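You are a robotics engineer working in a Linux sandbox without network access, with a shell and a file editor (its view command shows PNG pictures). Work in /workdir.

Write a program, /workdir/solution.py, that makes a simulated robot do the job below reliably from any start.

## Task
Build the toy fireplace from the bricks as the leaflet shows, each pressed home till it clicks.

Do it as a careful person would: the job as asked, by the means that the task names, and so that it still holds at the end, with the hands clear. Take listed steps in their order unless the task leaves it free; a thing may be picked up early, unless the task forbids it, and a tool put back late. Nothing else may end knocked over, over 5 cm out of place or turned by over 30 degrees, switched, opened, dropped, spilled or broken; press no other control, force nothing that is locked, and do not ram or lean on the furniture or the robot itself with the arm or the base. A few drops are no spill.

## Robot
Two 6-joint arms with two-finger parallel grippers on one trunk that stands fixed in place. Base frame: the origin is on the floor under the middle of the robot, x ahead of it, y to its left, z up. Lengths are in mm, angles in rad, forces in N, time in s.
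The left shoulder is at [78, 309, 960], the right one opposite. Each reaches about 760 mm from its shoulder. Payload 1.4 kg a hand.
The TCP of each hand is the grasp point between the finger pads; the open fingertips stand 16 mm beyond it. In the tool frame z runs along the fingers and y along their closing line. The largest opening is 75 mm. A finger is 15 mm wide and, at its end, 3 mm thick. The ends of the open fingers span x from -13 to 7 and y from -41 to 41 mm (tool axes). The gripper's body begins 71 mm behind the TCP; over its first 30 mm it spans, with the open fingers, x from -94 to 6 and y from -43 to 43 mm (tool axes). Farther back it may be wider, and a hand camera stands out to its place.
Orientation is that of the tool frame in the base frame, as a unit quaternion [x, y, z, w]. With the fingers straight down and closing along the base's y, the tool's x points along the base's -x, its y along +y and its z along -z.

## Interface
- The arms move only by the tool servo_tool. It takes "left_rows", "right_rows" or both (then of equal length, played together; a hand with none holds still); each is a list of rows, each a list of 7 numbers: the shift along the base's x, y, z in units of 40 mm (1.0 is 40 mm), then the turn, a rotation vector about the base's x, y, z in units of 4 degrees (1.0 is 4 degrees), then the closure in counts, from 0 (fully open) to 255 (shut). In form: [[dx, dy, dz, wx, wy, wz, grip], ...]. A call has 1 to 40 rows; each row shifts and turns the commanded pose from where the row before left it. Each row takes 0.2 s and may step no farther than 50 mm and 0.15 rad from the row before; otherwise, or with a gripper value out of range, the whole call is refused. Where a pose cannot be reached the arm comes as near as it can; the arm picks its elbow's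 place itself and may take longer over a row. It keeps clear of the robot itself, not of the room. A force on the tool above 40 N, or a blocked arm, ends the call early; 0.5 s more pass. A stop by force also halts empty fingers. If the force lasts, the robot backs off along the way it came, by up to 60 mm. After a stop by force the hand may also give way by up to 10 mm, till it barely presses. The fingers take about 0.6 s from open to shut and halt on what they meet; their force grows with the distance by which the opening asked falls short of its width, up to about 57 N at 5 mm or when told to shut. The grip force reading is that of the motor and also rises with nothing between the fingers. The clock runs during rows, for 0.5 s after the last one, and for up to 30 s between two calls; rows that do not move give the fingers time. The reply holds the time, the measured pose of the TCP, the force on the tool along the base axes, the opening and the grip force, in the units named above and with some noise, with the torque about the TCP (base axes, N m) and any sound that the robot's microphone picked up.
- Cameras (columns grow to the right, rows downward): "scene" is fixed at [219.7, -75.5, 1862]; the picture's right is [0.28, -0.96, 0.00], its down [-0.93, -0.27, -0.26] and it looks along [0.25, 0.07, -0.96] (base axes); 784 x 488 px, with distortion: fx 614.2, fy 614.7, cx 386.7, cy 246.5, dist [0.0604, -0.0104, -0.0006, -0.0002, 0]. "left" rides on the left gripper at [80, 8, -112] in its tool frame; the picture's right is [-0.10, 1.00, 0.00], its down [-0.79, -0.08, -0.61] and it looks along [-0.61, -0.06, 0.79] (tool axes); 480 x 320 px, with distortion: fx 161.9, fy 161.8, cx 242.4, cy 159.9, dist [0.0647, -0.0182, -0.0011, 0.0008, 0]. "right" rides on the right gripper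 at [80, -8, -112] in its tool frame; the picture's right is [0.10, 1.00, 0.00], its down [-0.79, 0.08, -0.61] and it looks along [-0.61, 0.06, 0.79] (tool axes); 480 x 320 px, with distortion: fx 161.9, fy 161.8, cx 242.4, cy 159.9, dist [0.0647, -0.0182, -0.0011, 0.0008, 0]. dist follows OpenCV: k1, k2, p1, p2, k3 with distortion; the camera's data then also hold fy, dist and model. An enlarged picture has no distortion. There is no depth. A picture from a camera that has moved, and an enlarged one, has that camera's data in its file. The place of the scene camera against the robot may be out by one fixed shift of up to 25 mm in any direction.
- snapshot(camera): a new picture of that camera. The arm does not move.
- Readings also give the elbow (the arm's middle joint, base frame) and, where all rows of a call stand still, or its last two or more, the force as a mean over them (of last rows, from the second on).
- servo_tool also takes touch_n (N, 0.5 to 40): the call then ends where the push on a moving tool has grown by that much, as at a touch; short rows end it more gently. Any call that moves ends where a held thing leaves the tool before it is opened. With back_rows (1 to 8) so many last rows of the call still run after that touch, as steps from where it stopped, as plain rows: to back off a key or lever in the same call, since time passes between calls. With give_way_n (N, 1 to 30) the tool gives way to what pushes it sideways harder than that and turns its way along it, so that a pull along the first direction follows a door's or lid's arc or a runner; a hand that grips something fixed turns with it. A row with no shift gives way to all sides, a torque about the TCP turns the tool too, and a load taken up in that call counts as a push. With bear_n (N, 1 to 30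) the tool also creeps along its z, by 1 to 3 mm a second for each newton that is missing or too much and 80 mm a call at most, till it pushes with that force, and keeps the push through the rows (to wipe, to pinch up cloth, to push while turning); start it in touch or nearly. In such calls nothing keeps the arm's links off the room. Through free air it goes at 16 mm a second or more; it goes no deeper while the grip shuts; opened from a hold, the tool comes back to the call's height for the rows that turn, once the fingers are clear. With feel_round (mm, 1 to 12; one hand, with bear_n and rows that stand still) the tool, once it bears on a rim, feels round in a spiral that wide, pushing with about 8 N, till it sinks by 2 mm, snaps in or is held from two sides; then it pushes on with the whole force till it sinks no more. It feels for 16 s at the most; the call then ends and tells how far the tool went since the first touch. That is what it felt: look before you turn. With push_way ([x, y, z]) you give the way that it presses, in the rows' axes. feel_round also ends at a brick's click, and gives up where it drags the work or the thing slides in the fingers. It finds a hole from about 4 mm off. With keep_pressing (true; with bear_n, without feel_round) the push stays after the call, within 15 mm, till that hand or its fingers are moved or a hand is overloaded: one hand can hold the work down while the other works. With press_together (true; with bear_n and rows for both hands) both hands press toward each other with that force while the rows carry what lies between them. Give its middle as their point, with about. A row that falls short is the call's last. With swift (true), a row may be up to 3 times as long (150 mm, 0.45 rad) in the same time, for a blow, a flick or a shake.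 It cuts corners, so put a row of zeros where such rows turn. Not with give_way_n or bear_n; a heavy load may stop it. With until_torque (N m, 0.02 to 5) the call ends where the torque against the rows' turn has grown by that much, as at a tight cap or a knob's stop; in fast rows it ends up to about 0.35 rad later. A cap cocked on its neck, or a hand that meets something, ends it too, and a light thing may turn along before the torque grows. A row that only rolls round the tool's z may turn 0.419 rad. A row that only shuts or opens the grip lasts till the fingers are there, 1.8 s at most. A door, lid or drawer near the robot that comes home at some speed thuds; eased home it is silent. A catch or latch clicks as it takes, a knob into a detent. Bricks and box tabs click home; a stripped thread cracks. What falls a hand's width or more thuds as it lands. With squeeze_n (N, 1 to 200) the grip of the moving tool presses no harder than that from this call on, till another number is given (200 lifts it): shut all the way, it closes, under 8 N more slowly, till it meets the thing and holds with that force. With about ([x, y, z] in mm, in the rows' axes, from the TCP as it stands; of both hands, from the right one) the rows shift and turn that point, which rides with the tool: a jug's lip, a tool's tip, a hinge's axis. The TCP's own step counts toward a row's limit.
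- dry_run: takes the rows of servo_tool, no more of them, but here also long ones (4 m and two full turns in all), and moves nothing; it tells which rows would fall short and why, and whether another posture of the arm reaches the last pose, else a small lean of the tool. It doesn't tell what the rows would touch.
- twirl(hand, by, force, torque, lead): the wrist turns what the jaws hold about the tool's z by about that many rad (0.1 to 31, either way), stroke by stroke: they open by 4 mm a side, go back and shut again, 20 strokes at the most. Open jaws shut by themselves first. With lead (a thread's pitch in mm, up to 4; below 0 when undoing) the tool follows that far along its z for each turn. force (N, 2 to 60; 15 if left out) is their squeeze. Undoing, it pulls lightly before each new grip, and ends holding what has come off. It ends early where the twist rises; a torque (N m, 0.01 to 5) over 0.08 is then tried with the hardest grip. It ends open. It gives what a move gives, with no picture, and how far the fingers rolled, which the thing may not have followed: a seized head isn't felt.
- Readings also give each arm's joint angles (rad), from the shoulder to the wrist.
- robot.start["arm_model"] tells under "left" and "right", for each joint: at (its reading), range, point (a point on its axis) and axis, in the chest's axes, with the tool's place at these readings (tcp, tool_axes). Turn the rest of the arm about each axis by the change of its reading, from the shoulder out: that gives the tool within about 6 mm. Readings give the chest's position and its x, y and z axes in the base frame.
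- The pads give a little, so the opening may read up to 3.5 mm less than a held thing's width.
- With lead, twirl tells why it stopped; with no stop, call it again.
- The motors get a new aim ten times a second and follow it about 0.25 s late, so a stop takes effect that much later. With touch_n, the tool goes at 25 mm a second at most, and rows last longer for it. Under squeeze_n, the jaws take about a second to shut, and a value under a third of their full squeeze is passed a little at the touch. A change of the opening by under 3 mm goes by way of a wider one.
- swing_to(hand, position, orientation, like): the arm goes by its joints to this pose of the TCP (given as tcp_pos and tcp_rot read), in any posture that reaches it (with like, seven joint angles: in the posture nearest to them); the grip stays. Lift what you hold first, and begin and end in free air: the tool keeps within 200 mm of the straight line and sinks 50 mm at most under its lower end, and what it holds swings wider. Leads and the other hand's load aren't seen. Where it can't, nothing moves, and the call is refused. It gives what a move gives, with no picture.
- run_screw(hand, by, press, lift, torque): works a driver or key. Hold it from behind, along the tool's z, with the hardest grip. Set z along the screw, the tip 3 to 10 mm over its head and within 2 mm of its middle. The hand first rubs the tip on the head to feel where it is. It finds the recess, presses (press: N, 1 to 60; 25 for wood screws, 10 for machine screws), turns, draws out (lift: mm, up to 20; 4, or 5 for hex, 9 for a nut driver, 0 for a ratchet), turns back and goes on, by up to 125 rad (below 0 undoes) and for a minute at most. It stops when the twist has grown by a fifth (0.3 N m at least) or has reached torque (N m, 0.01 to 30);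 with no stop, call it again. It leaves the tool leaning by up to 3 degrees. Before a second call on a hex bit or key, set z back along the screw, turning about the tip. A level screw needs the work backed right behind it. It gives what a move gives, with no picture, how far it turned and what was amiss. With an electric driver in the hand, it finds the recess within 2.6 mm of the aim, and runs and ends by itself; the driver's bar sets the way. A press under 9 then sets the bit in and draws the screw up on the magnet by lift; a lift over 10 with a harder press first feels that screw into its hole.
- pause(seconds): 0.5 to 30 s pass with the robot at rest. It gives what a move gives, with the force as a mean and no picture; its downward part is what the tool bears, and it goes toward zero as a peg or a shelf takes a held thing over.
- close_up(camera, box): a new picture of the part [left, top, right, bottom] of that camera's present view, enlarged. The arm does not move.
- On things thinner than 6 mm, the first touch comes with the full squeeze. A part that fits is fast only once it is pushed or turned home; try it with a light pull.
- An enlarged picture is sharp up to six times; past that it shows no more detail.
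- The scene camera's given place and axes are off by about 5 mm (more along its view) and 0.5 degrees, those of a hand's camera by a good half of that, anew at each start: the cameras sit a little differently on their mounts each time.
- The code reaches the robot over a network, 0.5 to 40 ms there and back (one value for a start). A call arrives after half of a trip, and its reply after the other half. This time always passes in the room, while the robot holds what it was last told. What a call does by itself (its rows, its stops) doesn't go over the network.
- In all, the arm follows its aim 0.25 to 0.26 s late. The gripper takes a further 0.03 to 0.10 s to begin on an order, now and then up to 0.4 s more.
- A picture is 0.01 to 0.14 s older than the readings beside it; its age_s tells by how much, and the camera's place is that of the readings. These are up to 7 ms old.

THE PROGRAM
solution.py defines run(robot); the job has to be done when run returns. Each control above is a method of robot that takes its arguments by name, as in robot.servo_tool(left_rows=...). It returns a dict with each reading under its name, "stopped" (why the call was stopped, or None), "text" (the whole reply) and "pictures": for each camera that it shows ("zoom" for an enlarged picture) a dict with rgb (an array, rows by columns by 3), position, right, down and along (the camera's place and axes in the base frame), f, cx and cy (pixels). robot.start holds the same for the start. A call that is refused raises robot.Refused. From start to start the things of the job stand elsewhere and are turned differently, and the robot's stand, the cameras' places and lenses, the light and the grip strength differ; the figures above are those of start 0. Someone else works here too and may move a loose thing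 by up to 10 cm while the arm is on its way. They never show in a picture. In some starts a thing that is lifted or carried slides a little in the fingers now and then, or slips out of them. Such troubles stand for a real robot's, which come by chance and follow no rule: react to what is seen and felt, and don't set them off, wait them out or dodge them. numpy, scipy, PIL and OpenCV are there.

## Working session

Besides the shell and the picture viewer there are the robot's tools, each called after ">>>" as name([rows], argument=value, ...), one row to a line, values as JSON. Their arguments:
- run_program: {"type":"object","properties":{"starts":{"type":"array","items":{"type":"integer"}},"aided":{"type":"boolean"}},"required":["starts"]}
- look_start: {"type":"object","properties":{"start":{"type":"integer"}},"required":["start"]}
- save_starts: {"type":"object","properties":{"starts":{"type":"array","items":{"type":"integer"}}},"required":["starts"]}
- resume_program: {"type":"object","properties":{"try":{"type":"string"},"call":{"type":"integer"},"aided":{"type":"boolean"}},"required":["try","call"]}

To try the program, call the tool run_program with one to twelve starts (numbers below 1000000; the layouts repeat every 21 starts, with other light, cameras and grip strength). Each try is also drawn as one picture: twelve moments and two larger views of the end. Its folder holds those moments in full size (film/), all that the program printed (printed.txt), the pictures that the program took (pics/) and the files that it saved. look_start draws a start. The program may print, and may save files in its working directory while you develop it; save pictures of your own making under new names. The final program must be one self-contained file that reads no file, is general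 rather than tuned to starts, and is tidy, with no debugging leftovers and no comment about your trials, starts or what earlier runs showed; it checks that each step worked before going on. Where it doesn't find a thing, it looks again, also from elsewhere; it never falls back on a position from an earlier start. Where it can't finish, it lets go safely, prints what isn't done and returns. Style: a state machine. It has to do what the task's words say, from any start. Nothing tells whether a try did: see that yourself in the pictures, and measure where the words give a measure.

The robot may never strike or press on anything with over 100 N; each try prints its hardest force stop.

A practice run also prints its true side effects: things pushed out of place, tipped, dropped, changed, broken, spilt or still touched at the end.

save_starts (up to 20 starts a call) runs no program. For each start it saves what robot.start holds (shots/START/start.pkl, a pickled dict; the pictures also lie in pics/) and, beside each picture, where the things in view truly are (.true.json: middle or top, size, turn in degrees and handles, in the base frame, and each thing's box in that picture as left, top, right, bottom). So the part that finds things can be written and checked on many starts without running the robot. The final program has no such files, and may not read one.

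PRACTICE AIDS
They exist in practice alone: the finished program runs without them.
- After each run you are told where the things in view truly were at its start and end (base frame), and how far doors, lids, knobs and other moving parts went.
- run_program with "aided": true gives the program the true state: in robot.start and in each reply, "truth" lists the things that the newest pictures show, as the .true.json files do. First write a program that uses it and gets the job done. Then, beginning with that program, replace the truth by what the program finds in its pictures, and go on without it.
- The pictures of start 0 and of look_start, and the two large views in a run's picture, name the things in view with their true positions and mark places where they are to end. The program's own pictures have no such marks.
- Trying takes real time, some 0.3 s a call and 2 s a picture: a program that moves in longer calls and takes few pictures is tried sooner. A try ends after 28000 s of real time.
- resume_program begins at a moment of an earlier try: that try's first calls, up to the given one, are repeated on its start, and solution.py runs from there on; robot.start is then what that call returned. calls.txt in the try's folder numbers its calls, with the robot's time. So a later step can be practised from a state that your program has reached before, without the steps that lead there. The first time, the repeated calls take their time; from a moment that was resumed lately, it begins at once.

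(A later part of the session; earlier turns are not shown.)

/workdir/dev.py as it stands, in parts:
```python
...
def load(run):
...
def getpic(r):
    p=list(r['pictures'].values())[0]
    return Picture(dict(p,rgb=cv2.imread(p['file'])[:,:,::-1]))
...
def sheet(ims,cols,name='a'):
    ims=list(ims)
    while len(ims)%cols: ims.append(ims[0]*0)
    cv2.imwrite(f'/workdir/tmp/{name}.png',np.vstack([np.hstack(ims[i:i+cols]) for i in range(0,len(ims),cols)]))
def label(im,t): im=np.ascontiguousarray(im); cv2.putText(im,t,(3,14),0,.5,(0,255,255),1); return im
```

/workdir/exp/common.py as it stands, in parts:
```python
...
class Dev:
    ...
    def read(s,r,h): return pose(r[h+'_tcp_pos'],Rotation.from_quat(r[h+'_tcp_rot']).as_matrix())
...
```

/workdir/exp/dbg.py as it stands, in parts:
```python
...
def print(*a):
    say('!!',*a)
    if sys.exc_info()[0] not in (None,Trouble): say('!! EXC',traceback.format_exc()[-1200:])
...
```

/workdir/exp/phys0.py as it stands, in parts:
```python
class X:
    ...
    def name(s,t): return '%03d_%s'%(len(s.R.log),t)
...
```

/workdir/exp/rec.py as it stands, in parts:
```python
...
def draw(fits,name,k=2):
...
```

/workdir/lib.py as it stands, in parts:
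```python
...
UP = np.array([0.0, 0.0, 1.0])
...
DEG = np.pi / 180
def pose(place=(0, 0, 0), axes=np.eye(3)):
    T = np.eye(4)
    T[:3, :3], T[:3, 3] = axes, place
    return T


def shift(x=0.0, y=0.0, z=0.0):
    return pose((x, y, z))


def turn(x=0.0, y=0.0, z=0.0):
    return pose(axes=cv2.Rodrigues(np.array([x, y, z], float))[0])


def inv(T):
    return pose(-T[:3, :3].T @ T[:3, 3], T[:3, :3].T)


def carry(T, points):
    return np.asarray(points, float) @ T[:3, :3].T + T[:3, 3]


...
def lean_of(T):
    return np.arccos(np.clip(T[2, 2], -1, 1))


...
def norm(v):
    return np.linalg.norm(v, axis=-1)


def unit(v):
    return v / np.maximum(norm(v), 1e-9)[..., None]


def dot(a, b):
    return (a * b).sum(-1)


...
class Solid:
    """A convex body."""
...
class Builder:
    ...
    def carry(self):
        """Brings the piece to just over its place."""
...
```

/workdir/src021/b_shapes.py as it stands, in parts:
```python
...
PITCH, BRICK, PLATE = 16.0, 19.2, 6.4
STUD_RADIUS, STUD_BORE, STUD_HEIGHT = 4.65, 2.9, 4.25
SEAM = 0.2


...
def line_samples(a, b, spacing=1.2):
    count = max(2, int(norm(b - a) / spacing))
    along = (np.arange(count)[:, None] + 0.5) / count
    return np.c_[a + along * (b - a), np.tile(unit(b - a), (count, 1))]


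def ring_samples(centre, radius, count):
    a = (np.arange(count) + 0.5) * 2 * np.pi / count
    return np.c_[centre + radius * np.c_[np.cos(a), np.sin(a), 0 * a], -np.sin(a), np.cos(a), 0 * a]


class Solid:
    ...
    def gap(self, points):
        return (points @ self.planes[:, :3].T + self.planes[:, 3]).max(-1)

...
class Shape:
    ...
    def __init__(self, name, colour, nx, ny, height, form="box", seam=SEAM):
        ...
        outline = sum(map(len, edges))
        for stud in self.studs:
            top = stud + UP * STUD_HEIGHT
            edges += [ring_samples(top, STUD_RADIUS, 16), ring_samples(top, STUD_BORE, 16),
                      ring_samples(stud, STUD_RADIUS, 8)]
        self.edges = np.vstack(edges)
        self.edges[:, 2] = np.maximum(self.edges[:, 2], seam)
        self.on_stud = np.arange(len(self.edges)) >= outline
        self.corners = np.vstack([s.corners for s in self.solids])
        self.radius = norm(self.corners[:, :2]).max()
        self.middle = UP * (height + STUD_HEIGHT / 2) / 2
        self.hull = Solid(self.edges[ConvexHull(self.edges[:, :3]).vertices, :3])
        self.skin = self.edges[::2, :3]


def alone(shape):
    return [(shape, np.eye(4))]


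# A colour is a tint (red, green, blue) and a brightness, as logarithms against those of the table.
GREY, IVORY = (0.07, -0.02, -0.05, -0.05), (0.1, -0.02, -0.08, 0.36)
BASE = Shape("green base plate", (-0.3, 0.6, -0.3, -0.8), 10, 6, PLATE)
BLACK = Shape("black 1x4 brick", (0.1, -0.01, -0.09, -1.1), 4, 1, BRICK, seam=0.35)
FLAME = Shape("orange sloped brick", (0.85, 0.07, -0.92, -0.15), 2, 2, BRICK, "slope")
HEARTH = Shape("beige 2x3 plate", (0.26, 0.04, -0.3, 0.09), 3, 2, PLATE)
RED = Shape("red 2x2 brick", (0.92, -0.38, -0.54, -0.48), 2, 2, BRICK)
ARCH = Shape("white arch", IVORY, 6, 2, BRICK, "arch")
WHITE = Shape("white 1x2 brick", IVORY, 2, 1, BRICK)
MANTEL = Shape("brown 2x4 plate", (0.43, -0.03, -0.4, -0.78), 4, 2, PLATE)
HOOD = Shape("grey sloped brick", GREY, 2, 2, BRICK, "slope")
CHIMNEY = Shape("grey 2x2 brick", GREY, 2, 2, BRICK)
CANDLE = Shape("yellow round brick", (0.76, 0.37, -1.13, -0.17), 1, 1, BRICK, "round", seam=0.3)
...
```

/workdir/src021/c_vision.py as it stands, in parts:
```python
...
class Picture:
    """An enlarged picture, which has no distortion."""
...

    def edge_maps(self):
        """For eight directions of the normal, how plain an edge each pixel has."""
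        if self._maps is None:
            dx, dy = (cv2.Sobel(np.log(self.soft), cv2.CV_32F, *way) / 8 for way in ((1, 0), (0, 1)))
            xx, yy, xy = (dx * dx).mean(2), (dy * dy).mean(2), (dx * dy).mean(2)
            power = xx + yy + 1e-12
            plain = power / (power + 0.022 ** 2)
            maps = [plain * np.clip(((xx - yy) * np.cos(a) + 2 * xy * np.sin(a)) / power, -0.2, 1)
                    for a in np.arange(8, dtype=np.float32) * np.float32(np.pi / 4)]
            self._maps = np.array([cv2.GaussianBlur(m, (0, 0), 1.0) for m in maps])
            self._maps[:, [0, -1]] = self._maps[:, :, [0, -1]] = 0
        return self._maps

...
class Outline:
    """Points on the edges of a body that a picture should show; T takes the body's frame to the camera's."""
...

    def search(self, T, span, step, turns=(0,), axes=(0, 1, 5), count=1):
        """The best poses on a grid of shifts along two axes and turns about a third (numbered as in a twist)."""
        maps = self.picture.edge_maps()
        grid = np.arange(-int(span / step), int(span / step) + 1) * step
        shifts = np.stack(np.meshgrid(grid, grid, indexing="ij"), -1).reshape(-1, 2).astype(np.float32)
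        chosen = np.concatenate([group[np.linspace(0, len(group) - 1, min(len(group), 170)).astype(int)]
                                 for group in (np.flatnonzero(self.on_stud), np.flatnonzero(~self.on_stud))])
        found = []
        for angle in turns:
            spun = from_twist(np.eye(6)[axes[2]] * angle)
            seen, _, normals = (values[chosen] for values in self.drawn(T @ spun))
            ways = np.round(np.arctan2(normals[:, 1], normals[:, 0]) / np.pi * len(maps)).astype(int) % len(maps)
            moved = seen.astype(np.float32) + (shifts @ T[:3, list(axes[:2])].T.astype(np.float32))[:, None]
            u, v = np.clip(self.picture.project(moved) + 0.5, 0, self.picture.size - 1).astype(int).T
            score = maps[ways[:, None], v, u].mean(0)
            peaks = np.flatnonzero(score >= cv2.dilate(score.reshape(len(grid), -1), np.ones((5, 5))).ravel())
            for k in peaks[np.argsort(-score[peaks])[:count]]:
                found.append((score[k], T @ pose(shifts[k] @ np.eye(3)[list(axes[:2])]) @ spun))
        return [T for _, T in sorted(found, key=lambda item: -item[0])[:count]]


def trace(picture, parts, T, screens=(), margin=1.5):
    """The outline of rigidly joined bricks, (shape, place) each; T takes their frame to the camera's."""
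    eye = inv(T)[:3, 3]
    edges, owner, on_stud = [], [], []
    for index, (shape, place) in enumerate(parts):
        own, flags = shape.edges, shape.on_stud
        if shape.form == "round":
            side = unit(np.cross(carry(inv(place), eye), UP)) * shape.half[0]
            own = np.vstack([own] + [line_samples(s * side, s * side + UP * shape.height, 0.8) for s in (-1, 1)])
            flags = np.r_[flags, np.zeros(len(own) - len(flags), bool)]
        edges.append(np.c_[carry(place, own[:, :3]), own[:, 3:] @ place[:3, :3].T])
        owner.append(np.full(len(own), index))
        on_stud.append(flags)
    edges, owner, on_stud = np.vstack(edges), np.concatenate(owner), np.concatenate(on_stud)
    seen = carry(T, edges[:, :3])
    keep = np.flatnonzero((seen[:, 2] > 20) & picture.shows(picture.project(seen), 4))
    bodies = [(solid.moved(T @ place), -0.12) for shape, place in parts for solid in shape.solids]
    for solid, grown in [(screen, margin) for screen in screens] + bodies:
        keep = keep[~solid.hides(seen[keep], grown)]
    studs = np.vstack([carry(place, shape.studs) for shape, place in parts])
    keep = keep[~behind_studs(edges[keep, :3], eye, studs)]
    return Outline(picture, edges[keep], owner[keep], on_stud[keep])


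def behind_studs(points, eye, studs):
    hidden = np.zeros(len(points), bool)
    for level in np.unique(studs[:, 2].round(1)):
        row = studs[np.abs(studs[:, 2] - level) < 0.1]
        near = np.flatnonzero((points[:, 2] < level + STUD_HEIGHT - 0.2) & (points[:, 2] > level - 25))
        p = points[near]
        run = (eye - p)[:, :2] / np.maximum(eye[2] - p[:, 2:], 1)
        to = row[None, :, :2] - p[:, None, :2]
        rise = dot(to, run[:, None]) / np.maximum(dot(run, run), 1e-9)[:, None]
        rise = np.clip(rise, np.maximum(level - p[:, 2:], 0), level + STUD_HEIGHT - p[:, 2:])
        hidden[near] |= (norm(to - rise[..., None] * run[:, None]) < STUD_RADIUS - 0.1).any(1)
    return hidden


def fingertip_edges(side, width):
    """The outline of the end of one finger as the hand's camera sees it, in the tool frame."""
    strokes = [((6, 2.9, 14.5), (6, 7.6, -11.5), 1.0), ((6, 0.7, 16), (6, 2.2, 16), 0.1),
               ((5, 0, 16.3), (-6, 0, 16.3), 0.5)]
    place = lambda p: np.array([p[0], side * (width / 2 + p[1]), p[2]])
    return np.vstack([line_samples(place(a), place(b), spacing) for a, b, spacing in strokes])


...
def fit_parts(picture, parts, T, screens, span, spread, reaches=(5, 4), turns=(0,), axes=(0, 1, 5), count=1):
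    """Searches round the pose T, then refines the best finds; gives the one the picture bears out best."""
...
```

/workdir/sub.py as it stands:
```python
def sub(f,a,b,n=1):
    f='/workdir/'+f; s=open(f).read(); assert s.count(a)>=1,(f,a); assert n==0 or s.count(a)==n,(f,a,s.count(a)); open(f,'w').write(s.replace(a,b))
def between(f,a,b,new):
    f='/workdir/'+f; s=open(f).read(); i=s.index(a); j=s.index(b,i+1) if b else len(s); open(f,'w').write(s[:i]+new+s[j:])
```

>>> run_program(starts=[27,29,4], aided=true)

```text
start 27: the program ran to its end; ended at 445 s after 327 calls; force stops 0; side effects: toy fireplace on the floor; picture: runs/022_start27/film.png
truly, at the start (base frame, mm): green base plate middle [483.0, -186.0, 745.0], turned -92.0 degrees; black one-by-four brick middle [426.0, -22.0, 752.0], turned 95.0 degrees; black one-by-four brick middle [512.0, -345.0, 752.0], turned 8.0 degrees; orange two-by-two sloped brick middle [323.0, -244.0, 752.0], turned 98.0 degrees; beige two-by-three building plate middle [338.0, -46.0, 745.0], turned 178.0 degrees; beige two-by-three building plate middle [491.0, -473.0, 745.0], turned -122.0 degrees; red two-by-two brick middle [405.0, 330.0, 752.0], turned -64.0 degrees; red two-by-two brick middle [454.0, 108.0, 752.0], turned 18.0 degrees; red two-by-two brick middle [555.0, 126.0, 752.0], turned 76.0 degrees; red two-by-two brick middle [308.0, -299.0, 752.0], turned -144.0 degrees; white two-by-six arch brick middle [380.0, -336.0, 752.0], turned 70.0 degrees; white one-by-two brick middle [585.0, -302.0, 752.0], turned -4.0 degrees; white one-by-two brick middle [558.0, -64.0, 752.0], turned 147.0 degrees; brown two-by-four building plate middle [590.0, -151.0, 745.0], turned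 83.0 degrees; brown two-by-four building plate middle [369.0, 133.0, 745.0], turned -23.0 degrees; grey two-by-two sloped brick middle [427.0, -481.0, 752.0], turned -12.0 degrees
truly, at the end (base frame, mm): green base plate middle [484.0, -186.0, 745.0], turned -92.0 degrees; black one-by-four brick middle [426.0, -22.0, 752.0], turned 95.0 degrees; black one-by-four brick middle [521.0, -367.0, 748.0], turned 14.0 degrees; orange two-by-two sloped brick middle [323.0, -244.0, 752.0], turned 98.0 degrees; beige two-by-three building plate middle [327.0, -27.0, 745.0], turned 163.0 degrees; beige two-by-three building plate middle [469.0, -476.0, 747.0], turned -137.0 degrees; red two-by-two brick middle [405.0, 330.0, 752.0], turned -64.0 degrees; red two-by-two brick middle [420.0, 97.0, 752.0], turned -164.0 degrees; red two-by-two brick middle [555.0, 126.0, 752.0], turned 76.0 degrees; white two-by-six arch brick middle [484.0, -204.0, 762.0], turned 73.0 degrees; white one-by-two brick middle [617.0, -222.0, 748.0], turned 31.0 degrees; white one-by-two brick middle [579.0, -97.0, 748.0], turned 116.0 degrees; brown two-by-four building plate middle [604.0, -146.0, 745.0], turned 75.0 degrees; brown two-by-four building plate middle [367.0, 136.0, 745.0], turned 12.0 degrees; grey two-by-two sloped brick middle [427.0, -481.0, 752.0], turned -12.0 degrees; grey two-by-two sloped brick middle [423.0, -637.0, 752.0], turned -142.0 degrees
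dropped at call 246
built 0 latched 0 finished False calls 327 real 453

start 29: the program ran to its end; ended at 492 s after 353 calls; force stops 0; side effects: none; picture: runs/022_start29/film.png
truly, at the start (base frame, mm): green base plate middle [391.0, -15.0, 745.0], turned -90.0 degrees; black one-by-four brick middle [363.0, 436.0, 752.0], turned 23.0 degrees; black one-by-four brick middle [397.0, -333.0, 752.0], turned 27.0 degrees; orange two-by-two sloped brick middle [295.0, -110.0, 752.0], turned -78.0 degrees; beige two-by-three building plate middle [485.0, 27.0, 745.0], turned 25.0 degrees; beige two-by-three building plate middle [486.0, -153.0, 745.0], turned -83.0 degrees; red two-by-two brick middle [348.0, 254.0, 752.0], turned 29.0 degrees; red two-by-two brick middle [519.0, 261.0, 752.0], turned 8.0 degrees; red two-by-two brick middle [565.0, 341.0, 752.0], turned 68.0 degrees; red two-by-two brick middle [234.0, -114.0, 752.0], turned 107.0 degrees; white two-by-six arch brick middle [360.0, -251.0, 752.0], turned 152.0 degrees; white one-by-two brick middle [507.0, -387.0, 752.0], turned -102.0 degrees; white one-by-two brick middle [499.0, 130.0, 752.0], turned 159.0 degrees; brown two-by-four building plate middle [412.0, 136.0, 745.0], turned -68.0 degrees; brown two-by-four building plate middle [249.0, 159.0, 745.0], turned -48.0 degrees; grey two-by-two sloped brick middle [244.0, -294.0, 752.0], turned -84.0 degrees
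truly, at the end (base frame, mm): green base plate middle [391.0, -15.0, 745.0], turned -90.0 degrees; black one-by-four brick middle [321.0, 511.0, 748.0], turned 22.0 degrees; black one-by-four brick middle [450.0, -37.0, 758.0], turned 56.0 degrees; orange two-by-two sloped brick middle [218.0, -145.0, 752.0], turned -3.0 degrees; beige two-by-three building plate middle [500.0, 11.0, 745.0], turned 40.0 degrees; beige two-by-three building plate middle [423.0, -113.0, 745.0], turned 6.0 degrees; red two-by-two brick middle [367.0, 276.0, 752.0], turned 30.0 degrees; red two-by-two brick middle [519.0, 261.0, 752.0], turned 8.0 degrees; red two-by-two brick middle [579.0, 293.0, 756.0], turned 93.0 degrees; red two-by-two brick middle [406.0, -206.0, 752.0], turned 136.0 degrees; white two-by-six arch brick middle [366.0, -251.0, 752.0], turned 147.0 degrees; white one-by-two brick middle [570.0, -283.0, 748.0], turned 96.0 degrees; white one-by-two brick middle [523.0, 76.0, 748.0], turned -18.0 degrees; brown two-by-four building plate middle [412.0, 136.0, 745.0], turned -68.0 degrees; brown two-by-four building plate middle [410.0, 26.0, 756.0], turned -49.0 degrees; grey two-by-two sloped brick middle [244.0, -294.0, 752.0], turned -84.0 degrees
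dropped at call 254
built 0 latched 0 finished False calls 353 real 501

start 4: the program ran to its end; ended at 503 s after 369 calls; force stops 1, the hardest at 49 N; side effects: toy fireplace on the floor; picture: runs/022_start4/film.png
truly, at the start (base frame, mm): green base plate middle [402.0, 6.0, 745.0], turned 176.0 degrees; black one-by-four brick middle [260.0, 360.0, 752.0], turned 132.0 degrees; black one-by-four brick middle [287.0, -416.0, 752.0], turned 55.0 degrees; orange two-by-two sloped brick middle [262.0, -335.0, 752.0], turned -6.0 degrees; beige two-by-three building plate middle [476.0, 154.0, 745.0], turned 92.0 degrees; beige two-by-three building plate middle [438.0, -117.0, 745.0], turned -73.0 degrees; red two-by-two brick middle [262.0, 171.0, 752.0], turned -134.0 degrees; red two-by-two brick middle [578.0, 263.0, 752.0], turned 104.0 degrees; red two-by-two brick middle [400.0, -246.0, 752.0], turned -154.0 degrees; white two-by-six arch brick middle [511.0, -244.0, 752.0], turned -171.0 degrees; white one-by-two brick middle [558.0, -74.0, 752.0], turned 167.0 degrees; white one-by-two brick middle [523.0, 220.0, 752.0], turned 51.0 degrees; brown two-by-four building plate middle [275.0, 432.0, 745.0], turned -11.0 degrees; brown two-by-four building plate middle [357.0, 225.0, 745.0], turned -61.0 degrees; grey two-by-two sloped brick middle [278.0, -68.0, 752.0], turned -97.0 degrees; grey two-by-two sloped brick middle [400.0, -357.0, 752.0], turned 125.0 degrees
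truly, at the end (base frame, mm): green base plate middle [402.0, 6.0, 745.0], turned 176.0 degrees; black one-by-four brick middle [374.0, -47.0, 756.0], turned 109.0 degrees; black one-by-four brick middle [344.0, -370.0, 752.0], turned 57.0 degrees; orange two-by-two sloped brick middle [273.0, -361.0, 746.0], turned 148.0 degrees; beige two-by-three building plate middle [476.0, 154.0, 745.0], turned 92.0 degrees; beige two-by-three building plate middle [425.0, -171.0, 745.0], turned -78.0 degrees; red two-by-two brick middle [96.0, 293.0, 12.0], turned -46.0 degrees; red two-by-two brick middle [583.0, 276.0, 752.0], turned -4.0 degrees; red two-by-two brick middle [642.0, 352.0, 756.0], turned -10.0 degrees; red two-by-two brick middle [408.0, -235.0, 756.0], turned -151.0 degrees; white two-by-six arch brick middle [551.0, -363.0, 752.0], turned -123.0 degrees; white one-by-two brick middle [568.0, -22.0, 748.0], turned 174.0 degrees; white one-by-two brick middle [509.0, 177.0, 748.0], turned -96.0 degrees; brown two-by-four building plate middle [491.0, -3.0, 753.0], turned -16.0 degrees; brown two-by-four building plate middle [357.0, 225.0, 745.0], turned -61.0 degrees; grey two-by-two sloped brick middle [256.0, -116.0, 746.0], turned -177.0 degrees
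dropped at call 264
built 0 latched 0 finished False calls 369 real 508
```

```bash
cd /workdir; cat >> dev.py <<'E'
def drops(run):
    st,L=load(run); S,D,T,off=pickle.load(open(f'/workdir/runs/{run}/drop.pkl','rb'))
    for d in D: d['pic']=getpic(L[d['n']-1][2]); d['screens']=[Solid(*s) for s in d['screens']]
    return S,D,T,off,st
E
cat > tmp/d1.py <<'E'
from dev import *
for run,nm in (('022_start27','a'),('022_start29','b'),('022_start4','c')):
    S,D,T,off,st=drops(run); print(off,len(D))
    D=[d for d in D if d['place'] is not None]
    sheet([label(cv2.resize(d['pic'].rgb[:,:,::-1],(270,180)),'%d '%d['n']+d['tag'][:9]+d['tag'][-8:]) for d in D],7,nm)
E
./py tmp/d1.py
```

```text
[-10.77  -2.94  -1.19] 52
[-12.23  -3.04   1.33] 64
[-3.61  5.41  1.87] 68
```

View /workdir/tmp/a.png

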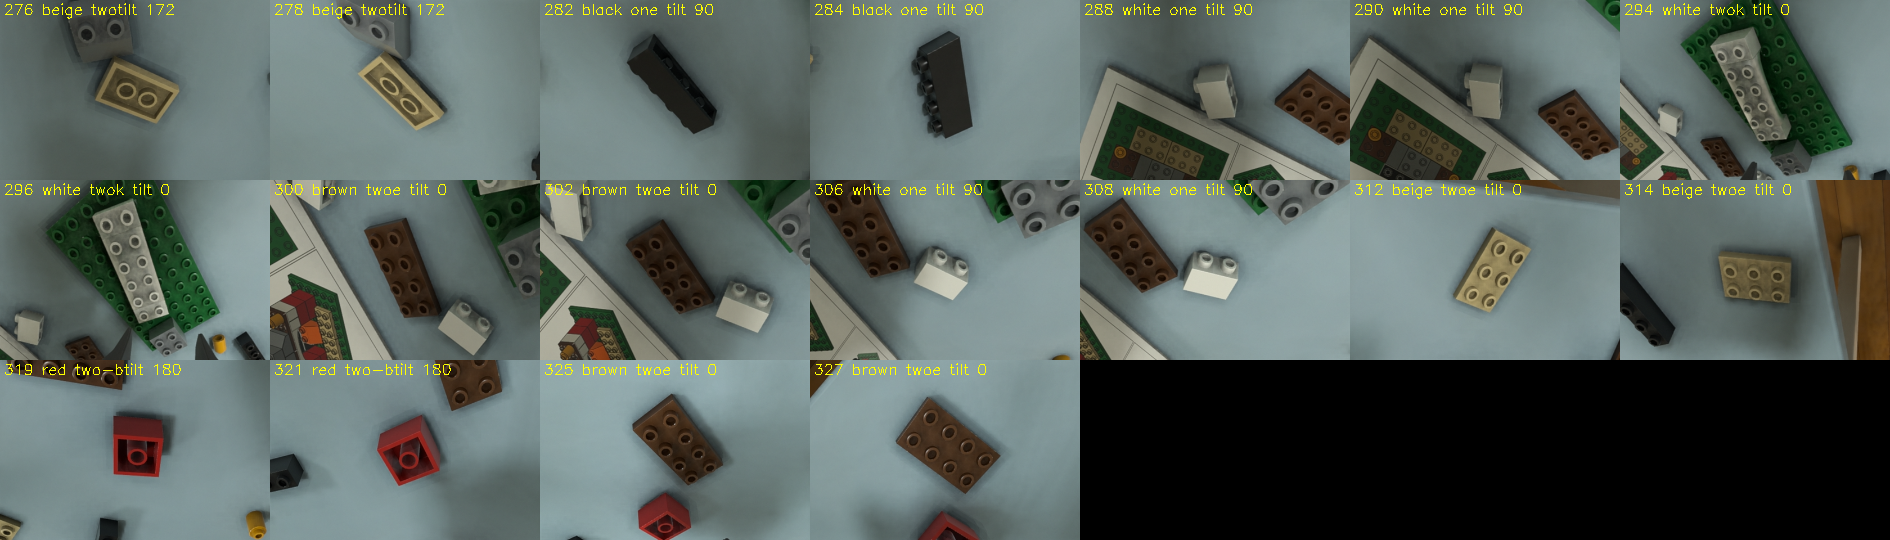

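View /workdir/tmp/b.png

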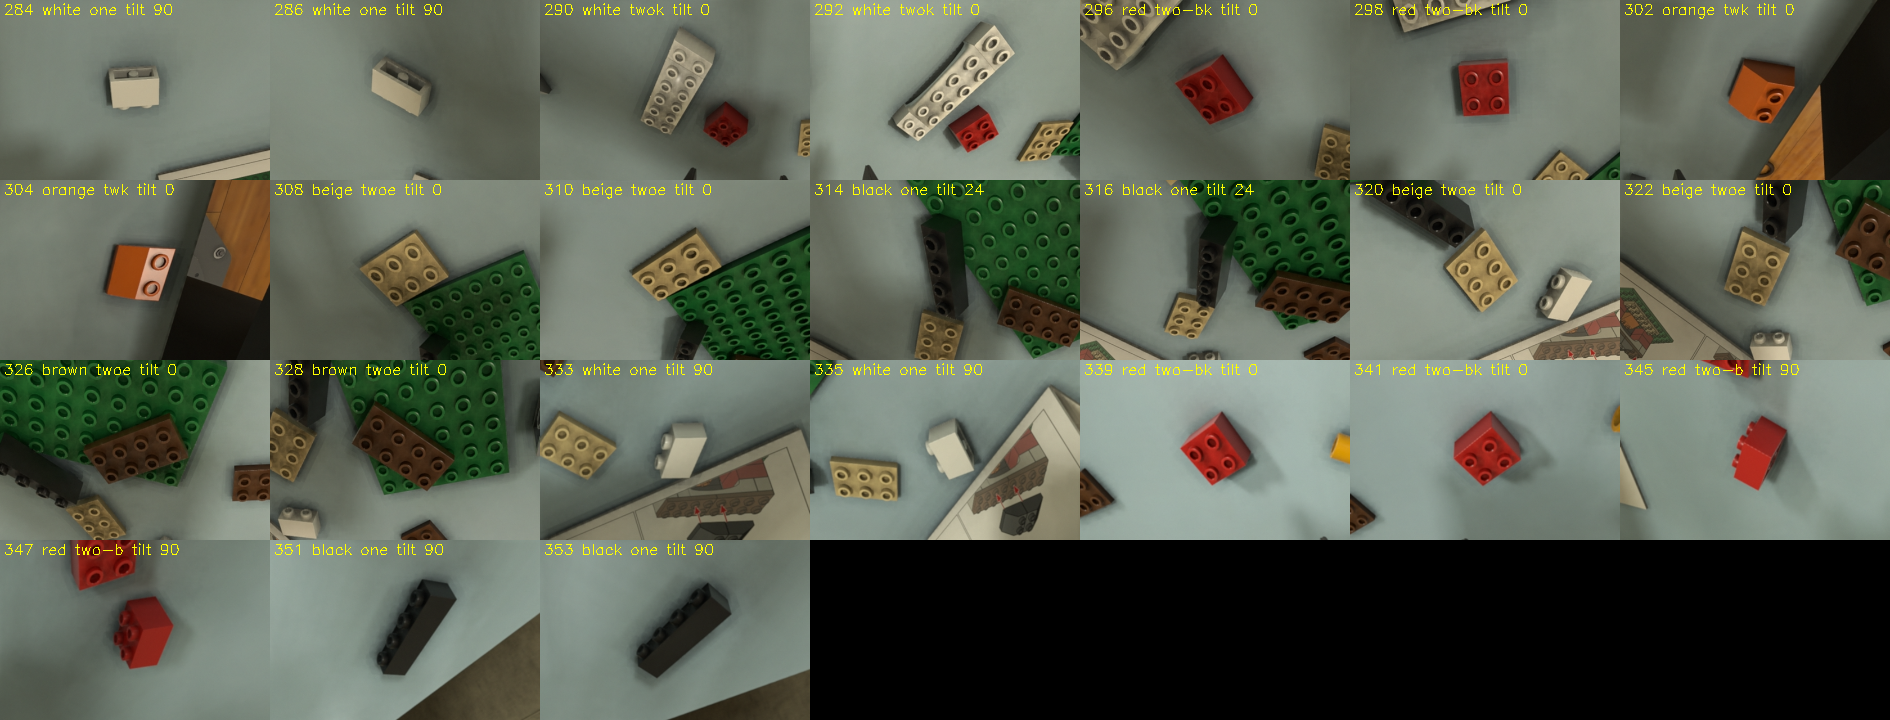

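View /workdir/tmp/c.png

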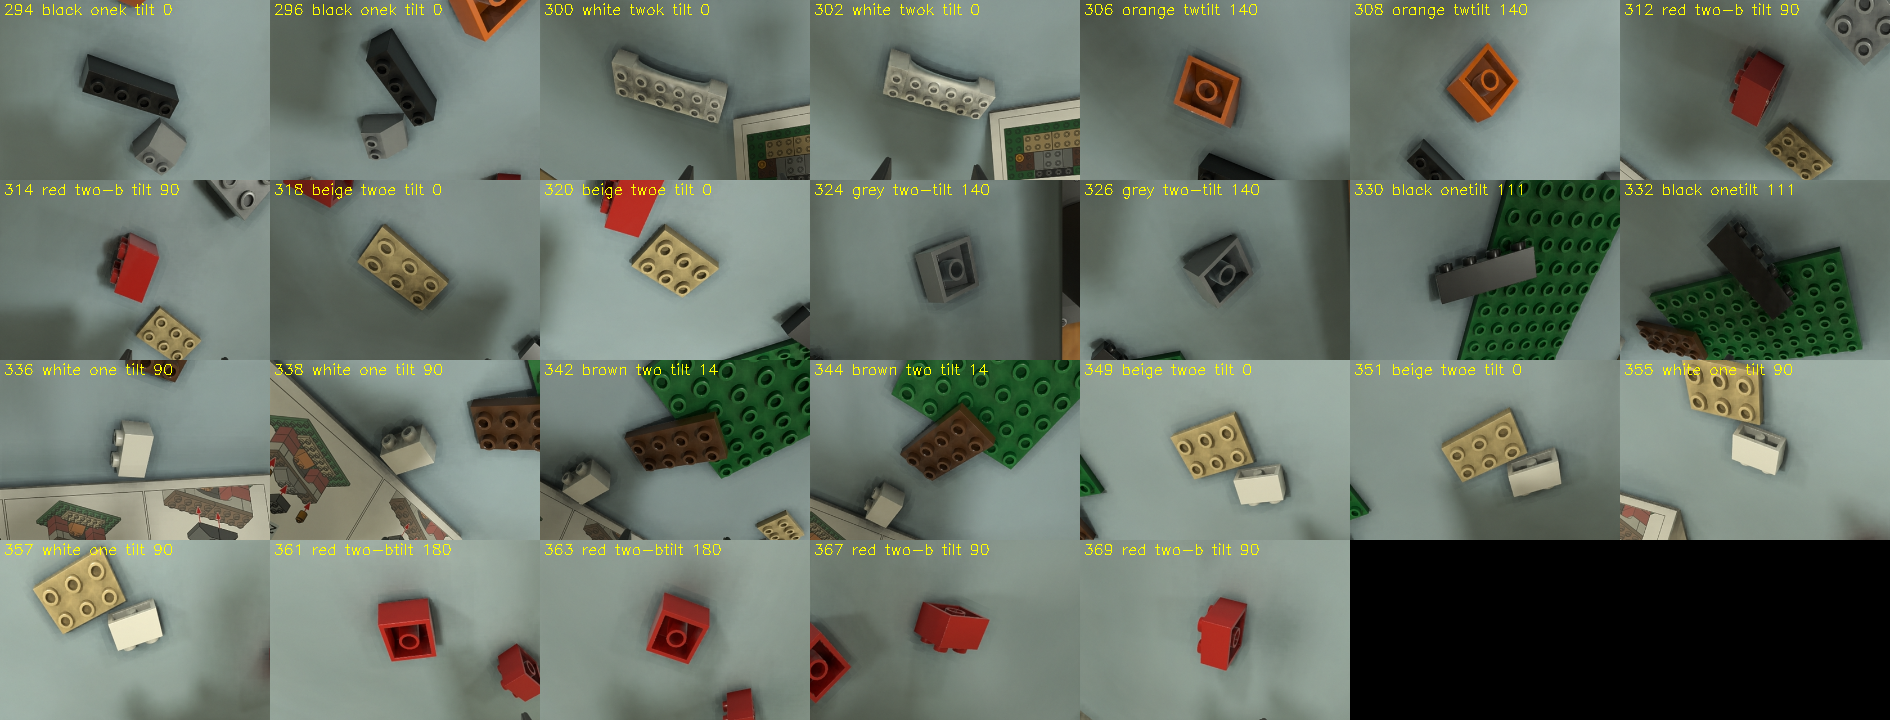

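```bash
cd /workdir && cat sub.py && ./py - <<'E'
from sub import *
f='src/b_shapes.py'
sub(f,'''        self.corners = np.vstack([s.corners for s in self.solids])
''','''        self.underside = self.hollow(nx, ny)
        self.corners = np.vstack([s.corners for s in self.solids])
''')
sub(f,'''        self.skin = self.edges[::2, :3]
''','''        self.skin = self.edges[::2, :3]

    def hollow(self, nx, ny):
        """The edges that show from below only: the inner rim of the walls, and the tubes."""
        if self.form == "round":
            return ring_samples(0 * UP, STUD_RADIUS, 24)
        rim = np.array([(1, 1, 0), (1, -1, 0), (-1, -1, 0), (-1, 1, 0)]) * np.r_[self.half - WALL, 0]
        edges = [line_samples(rim[k - 1], rim[k]) for k in range(4)]
        for x, y in itertools.product(np.arange(1, nx) - nx / 2, np.arange(1, ny) - ny / 2):
            edges += [ring_samples((x * PITCH, y * PITCH, 0), radius, 20) for radius in (STUD_RADIUS, TUBE_RADIUS)]
        edges = np.vstack(edges)
        return edges[np.min([solid.gap(edges[:, :3]) for solid in self.solids], 0) < 0.1]
''')
sub(f,'SEAM = 0.2\n','SEAM, WALL, TUBE_RADIUS = 0.2, 2.8, 6.5\n')
f='src/c_vision.py'
sub(f,'''        own, flags = shape.edges, shape.on_stud
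        if shape.form == "round":
            side = unit(np.cross(carry(inv(place), eye), UP)) * shape.half[0]
            own = np.vstack([own] + [line_samples(s * side, s * side + UP * shape.height, 0.8) for s in (-1, 1)])
            flags = np.r_[flags, np.zeros(len(own) - len(flags), bool)]
''','''        own = np.vstack([shape.edges] + edges_toward(shape, carry(inv(place), eye)))
        flags = np.r_[shape.on_stud, np.zeros(len(own) - len(shape.edges), bool)]
''')
sub(f,'''def trace(''','''def edges_toward(shape, eye):
    """The edges of a brick that depend on where it is seen from."""
    sides = np.outer((-1, 1), unit(np.cross(eye, UP)))
    edges = [shape.underside] * int(eye[2] < 0)
    if shape.form == "round":
        edges += [line_samples(foot, foot + UP * shape.height, 0.8) for foot in sides * shape.half[0]]
    if unit(eye)[2] < 0.3:
        edges += [line_samples(foot, foot + UP * STUD_HEIGHT) for side in sides for foot in shape.studs + side * STUD_RADIUS]
    return edges


def trace(''')
between(f,'def behind_studs','def fingertip_edges','''def behind_studs(points, eye, studs):
    hidden = np.zeros(len(points), bool)
    for level in np.unique(studs[:, 2].round(1)):
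        row, rays = studs[np.abs(studs[:, 2] - level) < 0.1], eye - points
        ends = (level + np.array([0, STUD_HEIGHT - 0.2]) - points[:, 2:]) / (rays[:, 2:] + 1e-9)
        first, last = np.sort(np.clip(ends, 0, 1)).T
        near = np.flatnonzero((first < last) & (points[:, 2] > level - 25))
        run, to = rays[near, None, :2], row[:, :2] - points[near, None, :2]
        along = np.clip(dot(to, run) / np.maximum(dot(run, run), 1e-9), first[near, None], last[near, None])
        hidden[near] |= (norm(to - along[..., None] * run) < STUD_RADIUS - 0.1).any(1)
    return hidden


''')
sub(f,'''    def search(self, T, span, step, turns=(0,), axes=(0, 1, 5), count=1):
        """The best poses on a grid of shifts along two axes and turns about a third (numbered as in a twist)."""
''','''    def search(self, *grid, **options):
        return [T for _, T in self.rank(*grid, **options)]

    def rank(self, T, span, step, turns=(0,), axes=(0, 1, 5), count=1):
        """The best scores and poses on a grid of shifts along two axes and turns about a third (as in a twist)."""
''')
sub(f,'''        return [T for _, T in sorted(found, key=lambda item: -item[0])[:count]]''','''        return sorted(found, key=lambda item: -item[0])[:count]''')
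sub(f,'''    def edge_maps(self):''','''    def shrunk(self, scale):
        rgb = cv2.resize(self.rgb, None, fx=scale, fy=scale, interpolation=cv2.INTER_AREA)
        (cx, cy), (right, down, along, position) = (self.centre + 0.5) * scale, self.read[:3].T
        return Picture(dict(rgb=rgb, f=self.f * scale, cx=cx, cy=cy, right=right, down=down, along=along, position=position))

    def edge_maps(self):''')
E
./build.sh
cat > tmp/f1.py <<'E'
from dev import *
def facing(place):
    z=-unit(place); x=unit(np.cross((0,1,0),z))
    return pose(place,np.c_[x,np.cross(z,x),z])
def views_of(shape):
    for polar in np.arange(7.5,180,15)*DEG:
        count=max(1,round(shape.period*np.sin(polar)/(15*DEG)))
        for k in range(count): yield turn(y=polar)@turn(z=(k+.5)*shape.period/count)@shift(*-shape.middle)
def find_any(picture,shape,place,screens,R=30,top=40):
    t=time.time()
    frame=facing(place); sharp=picture.f/place[2]; size=norm(shape.corners-shape.middle).max()
    coarse=picture.shrunk(min(1,R/size**.6/24**.4/sharp)); px=place[2]/coarse.f
    turns=np.linspace(0,2*np.pi,int(1.2*size/px),endpoint=False); finds=[]
    for view in views_of(shape):
        o=trace(coarse,alone(shape),frame@view)
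        e=np.c_[carry(view,o.points),o.tangents@view[:3,:3].T]
        e=e[np.linspace(0,len(e)-1,90).astype(int)]
        finds+=[(s*len(o)**.25,T@view) for s,T in Outline(coarse,e).rank(frame,6+size/3,1.5*px,turns,count=2)]
    t1=time.time()-t
    finds=sorted(finds,key=lambda f:-f[0])[:top]
    mid=picture.shrunk(min(1,2.4/sharp))
    spread=(8,8,8,.2,.2,.2)
    fits=[fit_parts(mid,alone(shape),T,screens,0,spread,(6,5,4,4)) for _,T in finds]
    for i,f in enumerate(fits): f.i=i; f.merit=(f.support-.4).sum()
    return sorted(fits,key=lambda f:-f.merit),t1,time.time()-t
NAME={'black':BLACK,'orange':FLAME,'beige':HEARTH,'red':RED,'white two':ARCH,'white one':WHITE,'brown':MANTEL,'grey two-by-two s':HOOD,'grey two-by-two b':CHIMNEY,'yellow':CANDLE}
if __name__=='__main__':
  rng=np.random.default_rng(0); ims=[]
  for run in ('022_start27','022_start29','022_start4'):
    S,D,T,off,st=drops(run)
    for d in D:
        if d['place'] is None: continue
        tilt=int(d['tag'].split()[-1])
        if tilt==0 and d['place'][2]-S['level']<14: continue
        shape=[v for k,v in NAME.items() if d['tag'].startswith(k)][0]
        place=d['place']+rng.uniform(-6,6,3)
        fits,t1,t2=find_any(d['pic'],shape,carry(inv(d['camera']),place),d['screens'])
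        f=fits[0]; W=d['camera']@f.T
        other=[g for g in fits if norm(g.T[:3,2]-f.T[:3,2])>.4]
        s='%s %d %s t%d/%d q%.2f m%.0f/%.0f i%d'%(run[-2:],d['n'],shape.name[:7],tilt,lean_of(W)/DEG,f.quality,f.merit,other[0].merit if other else 0,f.i)
        print(s,carry(W,UP*(shape.height+4.25)/2)-d['place'],'low %.1f'%(carry(W,shape.hull.corners)[:,2].min()-S['level']),'%.1f %.1f'%(t1,t2),flush=True)
        im=draw([f],None,2); h,w=im.shape[:2]; ims.append(label(cv2.resize(im[h//2-h//3:h//2+h//3,w//2-h//3:w//2+h//3],(260,260)),s[3:]))
  sheet(ims,7)
E
./py tmp/f1.py
```

```text
def sub(f,a,b,n=1):
    f='/workdir/'+f; s=open(f).read(); assert s.count(a)>=1,(f,a); assert n==0 or s.count(a)==n,(f,a,s.count(a)); open(f,'w').write(s.replace(a,b))
def between(f,a,b,new):
    f='/workdir/'+f; s=open(f).read(); i=s.index(a); j=s.index(b,i+1) if b else len(s); open(f,'w').write(s[:i]+new+s[j:])
27 276 beige 2 t172/172 q0.92 m211/85 i0 [0.   0.48 0.07] low -0.6 8.9 9.8
27 278 beige 2 t172/171 q0.90 m189/149 i10 [-0.67 -0.49  1.08] low 0.3 10.3 11.8
27 282 black 1 t90/92 q0.68 m86/86 i0 [-4.48  3.93  7.51] low 6.7 12.2 13.1
27 284 black 1 t90/90 q0.81 m155/77 i27 [-1.57 -2.73  1.77] low 0.5 10.0 11.0
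27 288 white 1 t90/109 q0.66 m65/58 i27 [ 5.56  2.38 -4.26] low -10.9 9.2 10.4
27 290 white 1 t90/89 q0.76 m75/59 i21 [-1.62 -1.6   3.62] low 2.8 6.0 6.5
27 294 white a t0/0 q0.83 m320/234 i39 [0.3  1.64 2.17] low 11.7 11.3 12.5
27 296 white a t0/0 q0.88 m362/266 i39 [-1.45 -0.13  1.74] low 11.1 13.0 14.5
27 306 white 1 t90/90 q0.79 m88/70 i22 [ 3.56  0.87 -0.8 ] low -1.6 6.9 7.4
27 308 white 1 t90/91 q0.81 m93/72 i10 [ 4.84  0.01 -0.44] low -1.3 9.5 10.0
27 319 red 2x2 t180/179 q0.95 m182/107 i10 [ 0.79  0.07 -5.33] low -6.0 4.7 5.6
27 321 red 2x2 t180/179 q0.90 m165/94 i1 [ 2.89  1.45 -4.55] low -5.2 4.8 5.7
29 284 white 1 t90/90 q0.87 m99/73 i7 [-0.96 -1.38  0.55] low -0.2 8.8 9.5
29 286 white 1 t90/89 q0.78 m89/59 i8 [ 1.05 -2.28 -0.26] low -1.1 8.1 8.9
29 314 black 1 t24/24 q0.81 m151/61 i26 [-0.04  1.24  0.29] low 0.5 11.0 11.9
29 316 black 1 t24/155 q0.72 m111/89 i22 [-0.64 -1.8  -3.68] low -2.0 10.6 11.4
29 326 brown 2 t0/0 q0.90 m272/158 i30 [1.6  0.8  0.92] low 10.9 8.4 10.0
29 328 brown 2 t0/0 q0.88 m261/194 i9 [ 2.08 -0.26  0.17] low 10.0 11.2 12.3
29 333 white 1 t90/91 q0.75 m80/46 i5 [ 1.06  0.34 -0.42] low -1.3 7.4 8.0
29 335 white 1 t90/87 q0.73 m68/60 i1 [ 2.19 -0.66 -2.53] low -3.9 7.3 8.1
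29 345 red 2x2 t90/90 q0.78 m122/80 i1 [ 3.18  0.91 -2.4 ] low -3.2 4.6 5.6
29 347 red 2x2 t90/90 q0.79 m126/65 i0 [ 3.14  2.38 -1.25] low -1.9 4.2 5.0
29 351 black 1 t90/90 q0.77 m130/84 i17 [-0.13  2.57  0.82] low 0.2 9.9 10.8
29 353 black 1 t90/90 q0.80 m141/83 i4 [-0.08  1.72  1.3 ] low 0.7 10.8 11.8
t4 306 orange  t140/139 q0.94 m172/105 i5 [ 1.79 -2.82  1.19] low -0.3 20.0 21.0
t4 308 orange  t140/139 q0.92 m167/58 i28 [-1.14 -4.52 -0.8 ] low -2.4 19.5 20.4
t4 312 red 2x2 t90/90 q0.83 m135/90 i1 [ 0.71 -1.08 -1.89] low -2.5 5.6 6.6
t4 314 red 2x2 t90/90 q0.81 m136/75 i20 [ 0.05 -2.72 -1.89] low -2.6 5.4 6.3
t4 324 grey sl t140/139 q0.82 m136/34 i4 [ 0.33  0.55 -0.6 ] low -2.1 28.1 29.6
t4 326 grey sl t140/139 q0.81 m130/41 i8 [-0.16 -1.22  0.28] low -1.2 22.5 24.0
t4 330 black 1 t111/110 q0.79 m146/35 i17 [ 0.85 -2.36  0.59] low 0.4 12.7 13.9
t4 332 black 1 t111/117 q0.76 m136/73 i0 [ 0.57 -0.32  1.27] low 0.4 12.6 13.7
t4 336 white 1 t90/90 q0.83 m99/49 i3 [ 0.99 -3.51 -1.94] low -2.6 9.6 10.4
t4 338 white 1 t90/90 q0.83 m94/66 i7 [-0.32  0.26 -1.92] low -2.7 10.4 11.2
t4 342 brown 2 t14/55 q0.60 m106/70 i7 [  2.04  -8.02 -12.83] low -30.9 13.0 14.5
t4 344 brown 2 t14/13 q0.91 m272/169 i28 [ 0.23 -1.4  -1.1 ] low -1.3 13.0 14.5
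t4 355 white 1 t90/89 q0.85 m104/70 i11 [-0.41  2.07  0.65] low 0.0 10.1 11.0
t4 357 white 1 t90/90 q0.88 m103/96 i6 [-1.66  0.93  0.94] low 0.1 8.7 9.4
t4 361 red 2x2 t180/179 q0.92 m173/114 i12 [-0.81  2.53  0.44] low -0.2 5.0 6.0
t4 363 red 2x2 t180/179 q0.90 m164/76 i4 [-1.01  0.27 -0.83] low -1.4 4.8 5.7
t4 367 red 2x2 t90/90 q0.89 m154/72 i6 [-0.45  1.52  0.99] low 0.1 4.8 5.7
t4 369 red 2x2 t90/90 q0.86 m140/71 i2 [-1.16  3.15  0.92] low 0.1 5.0 5.8
```

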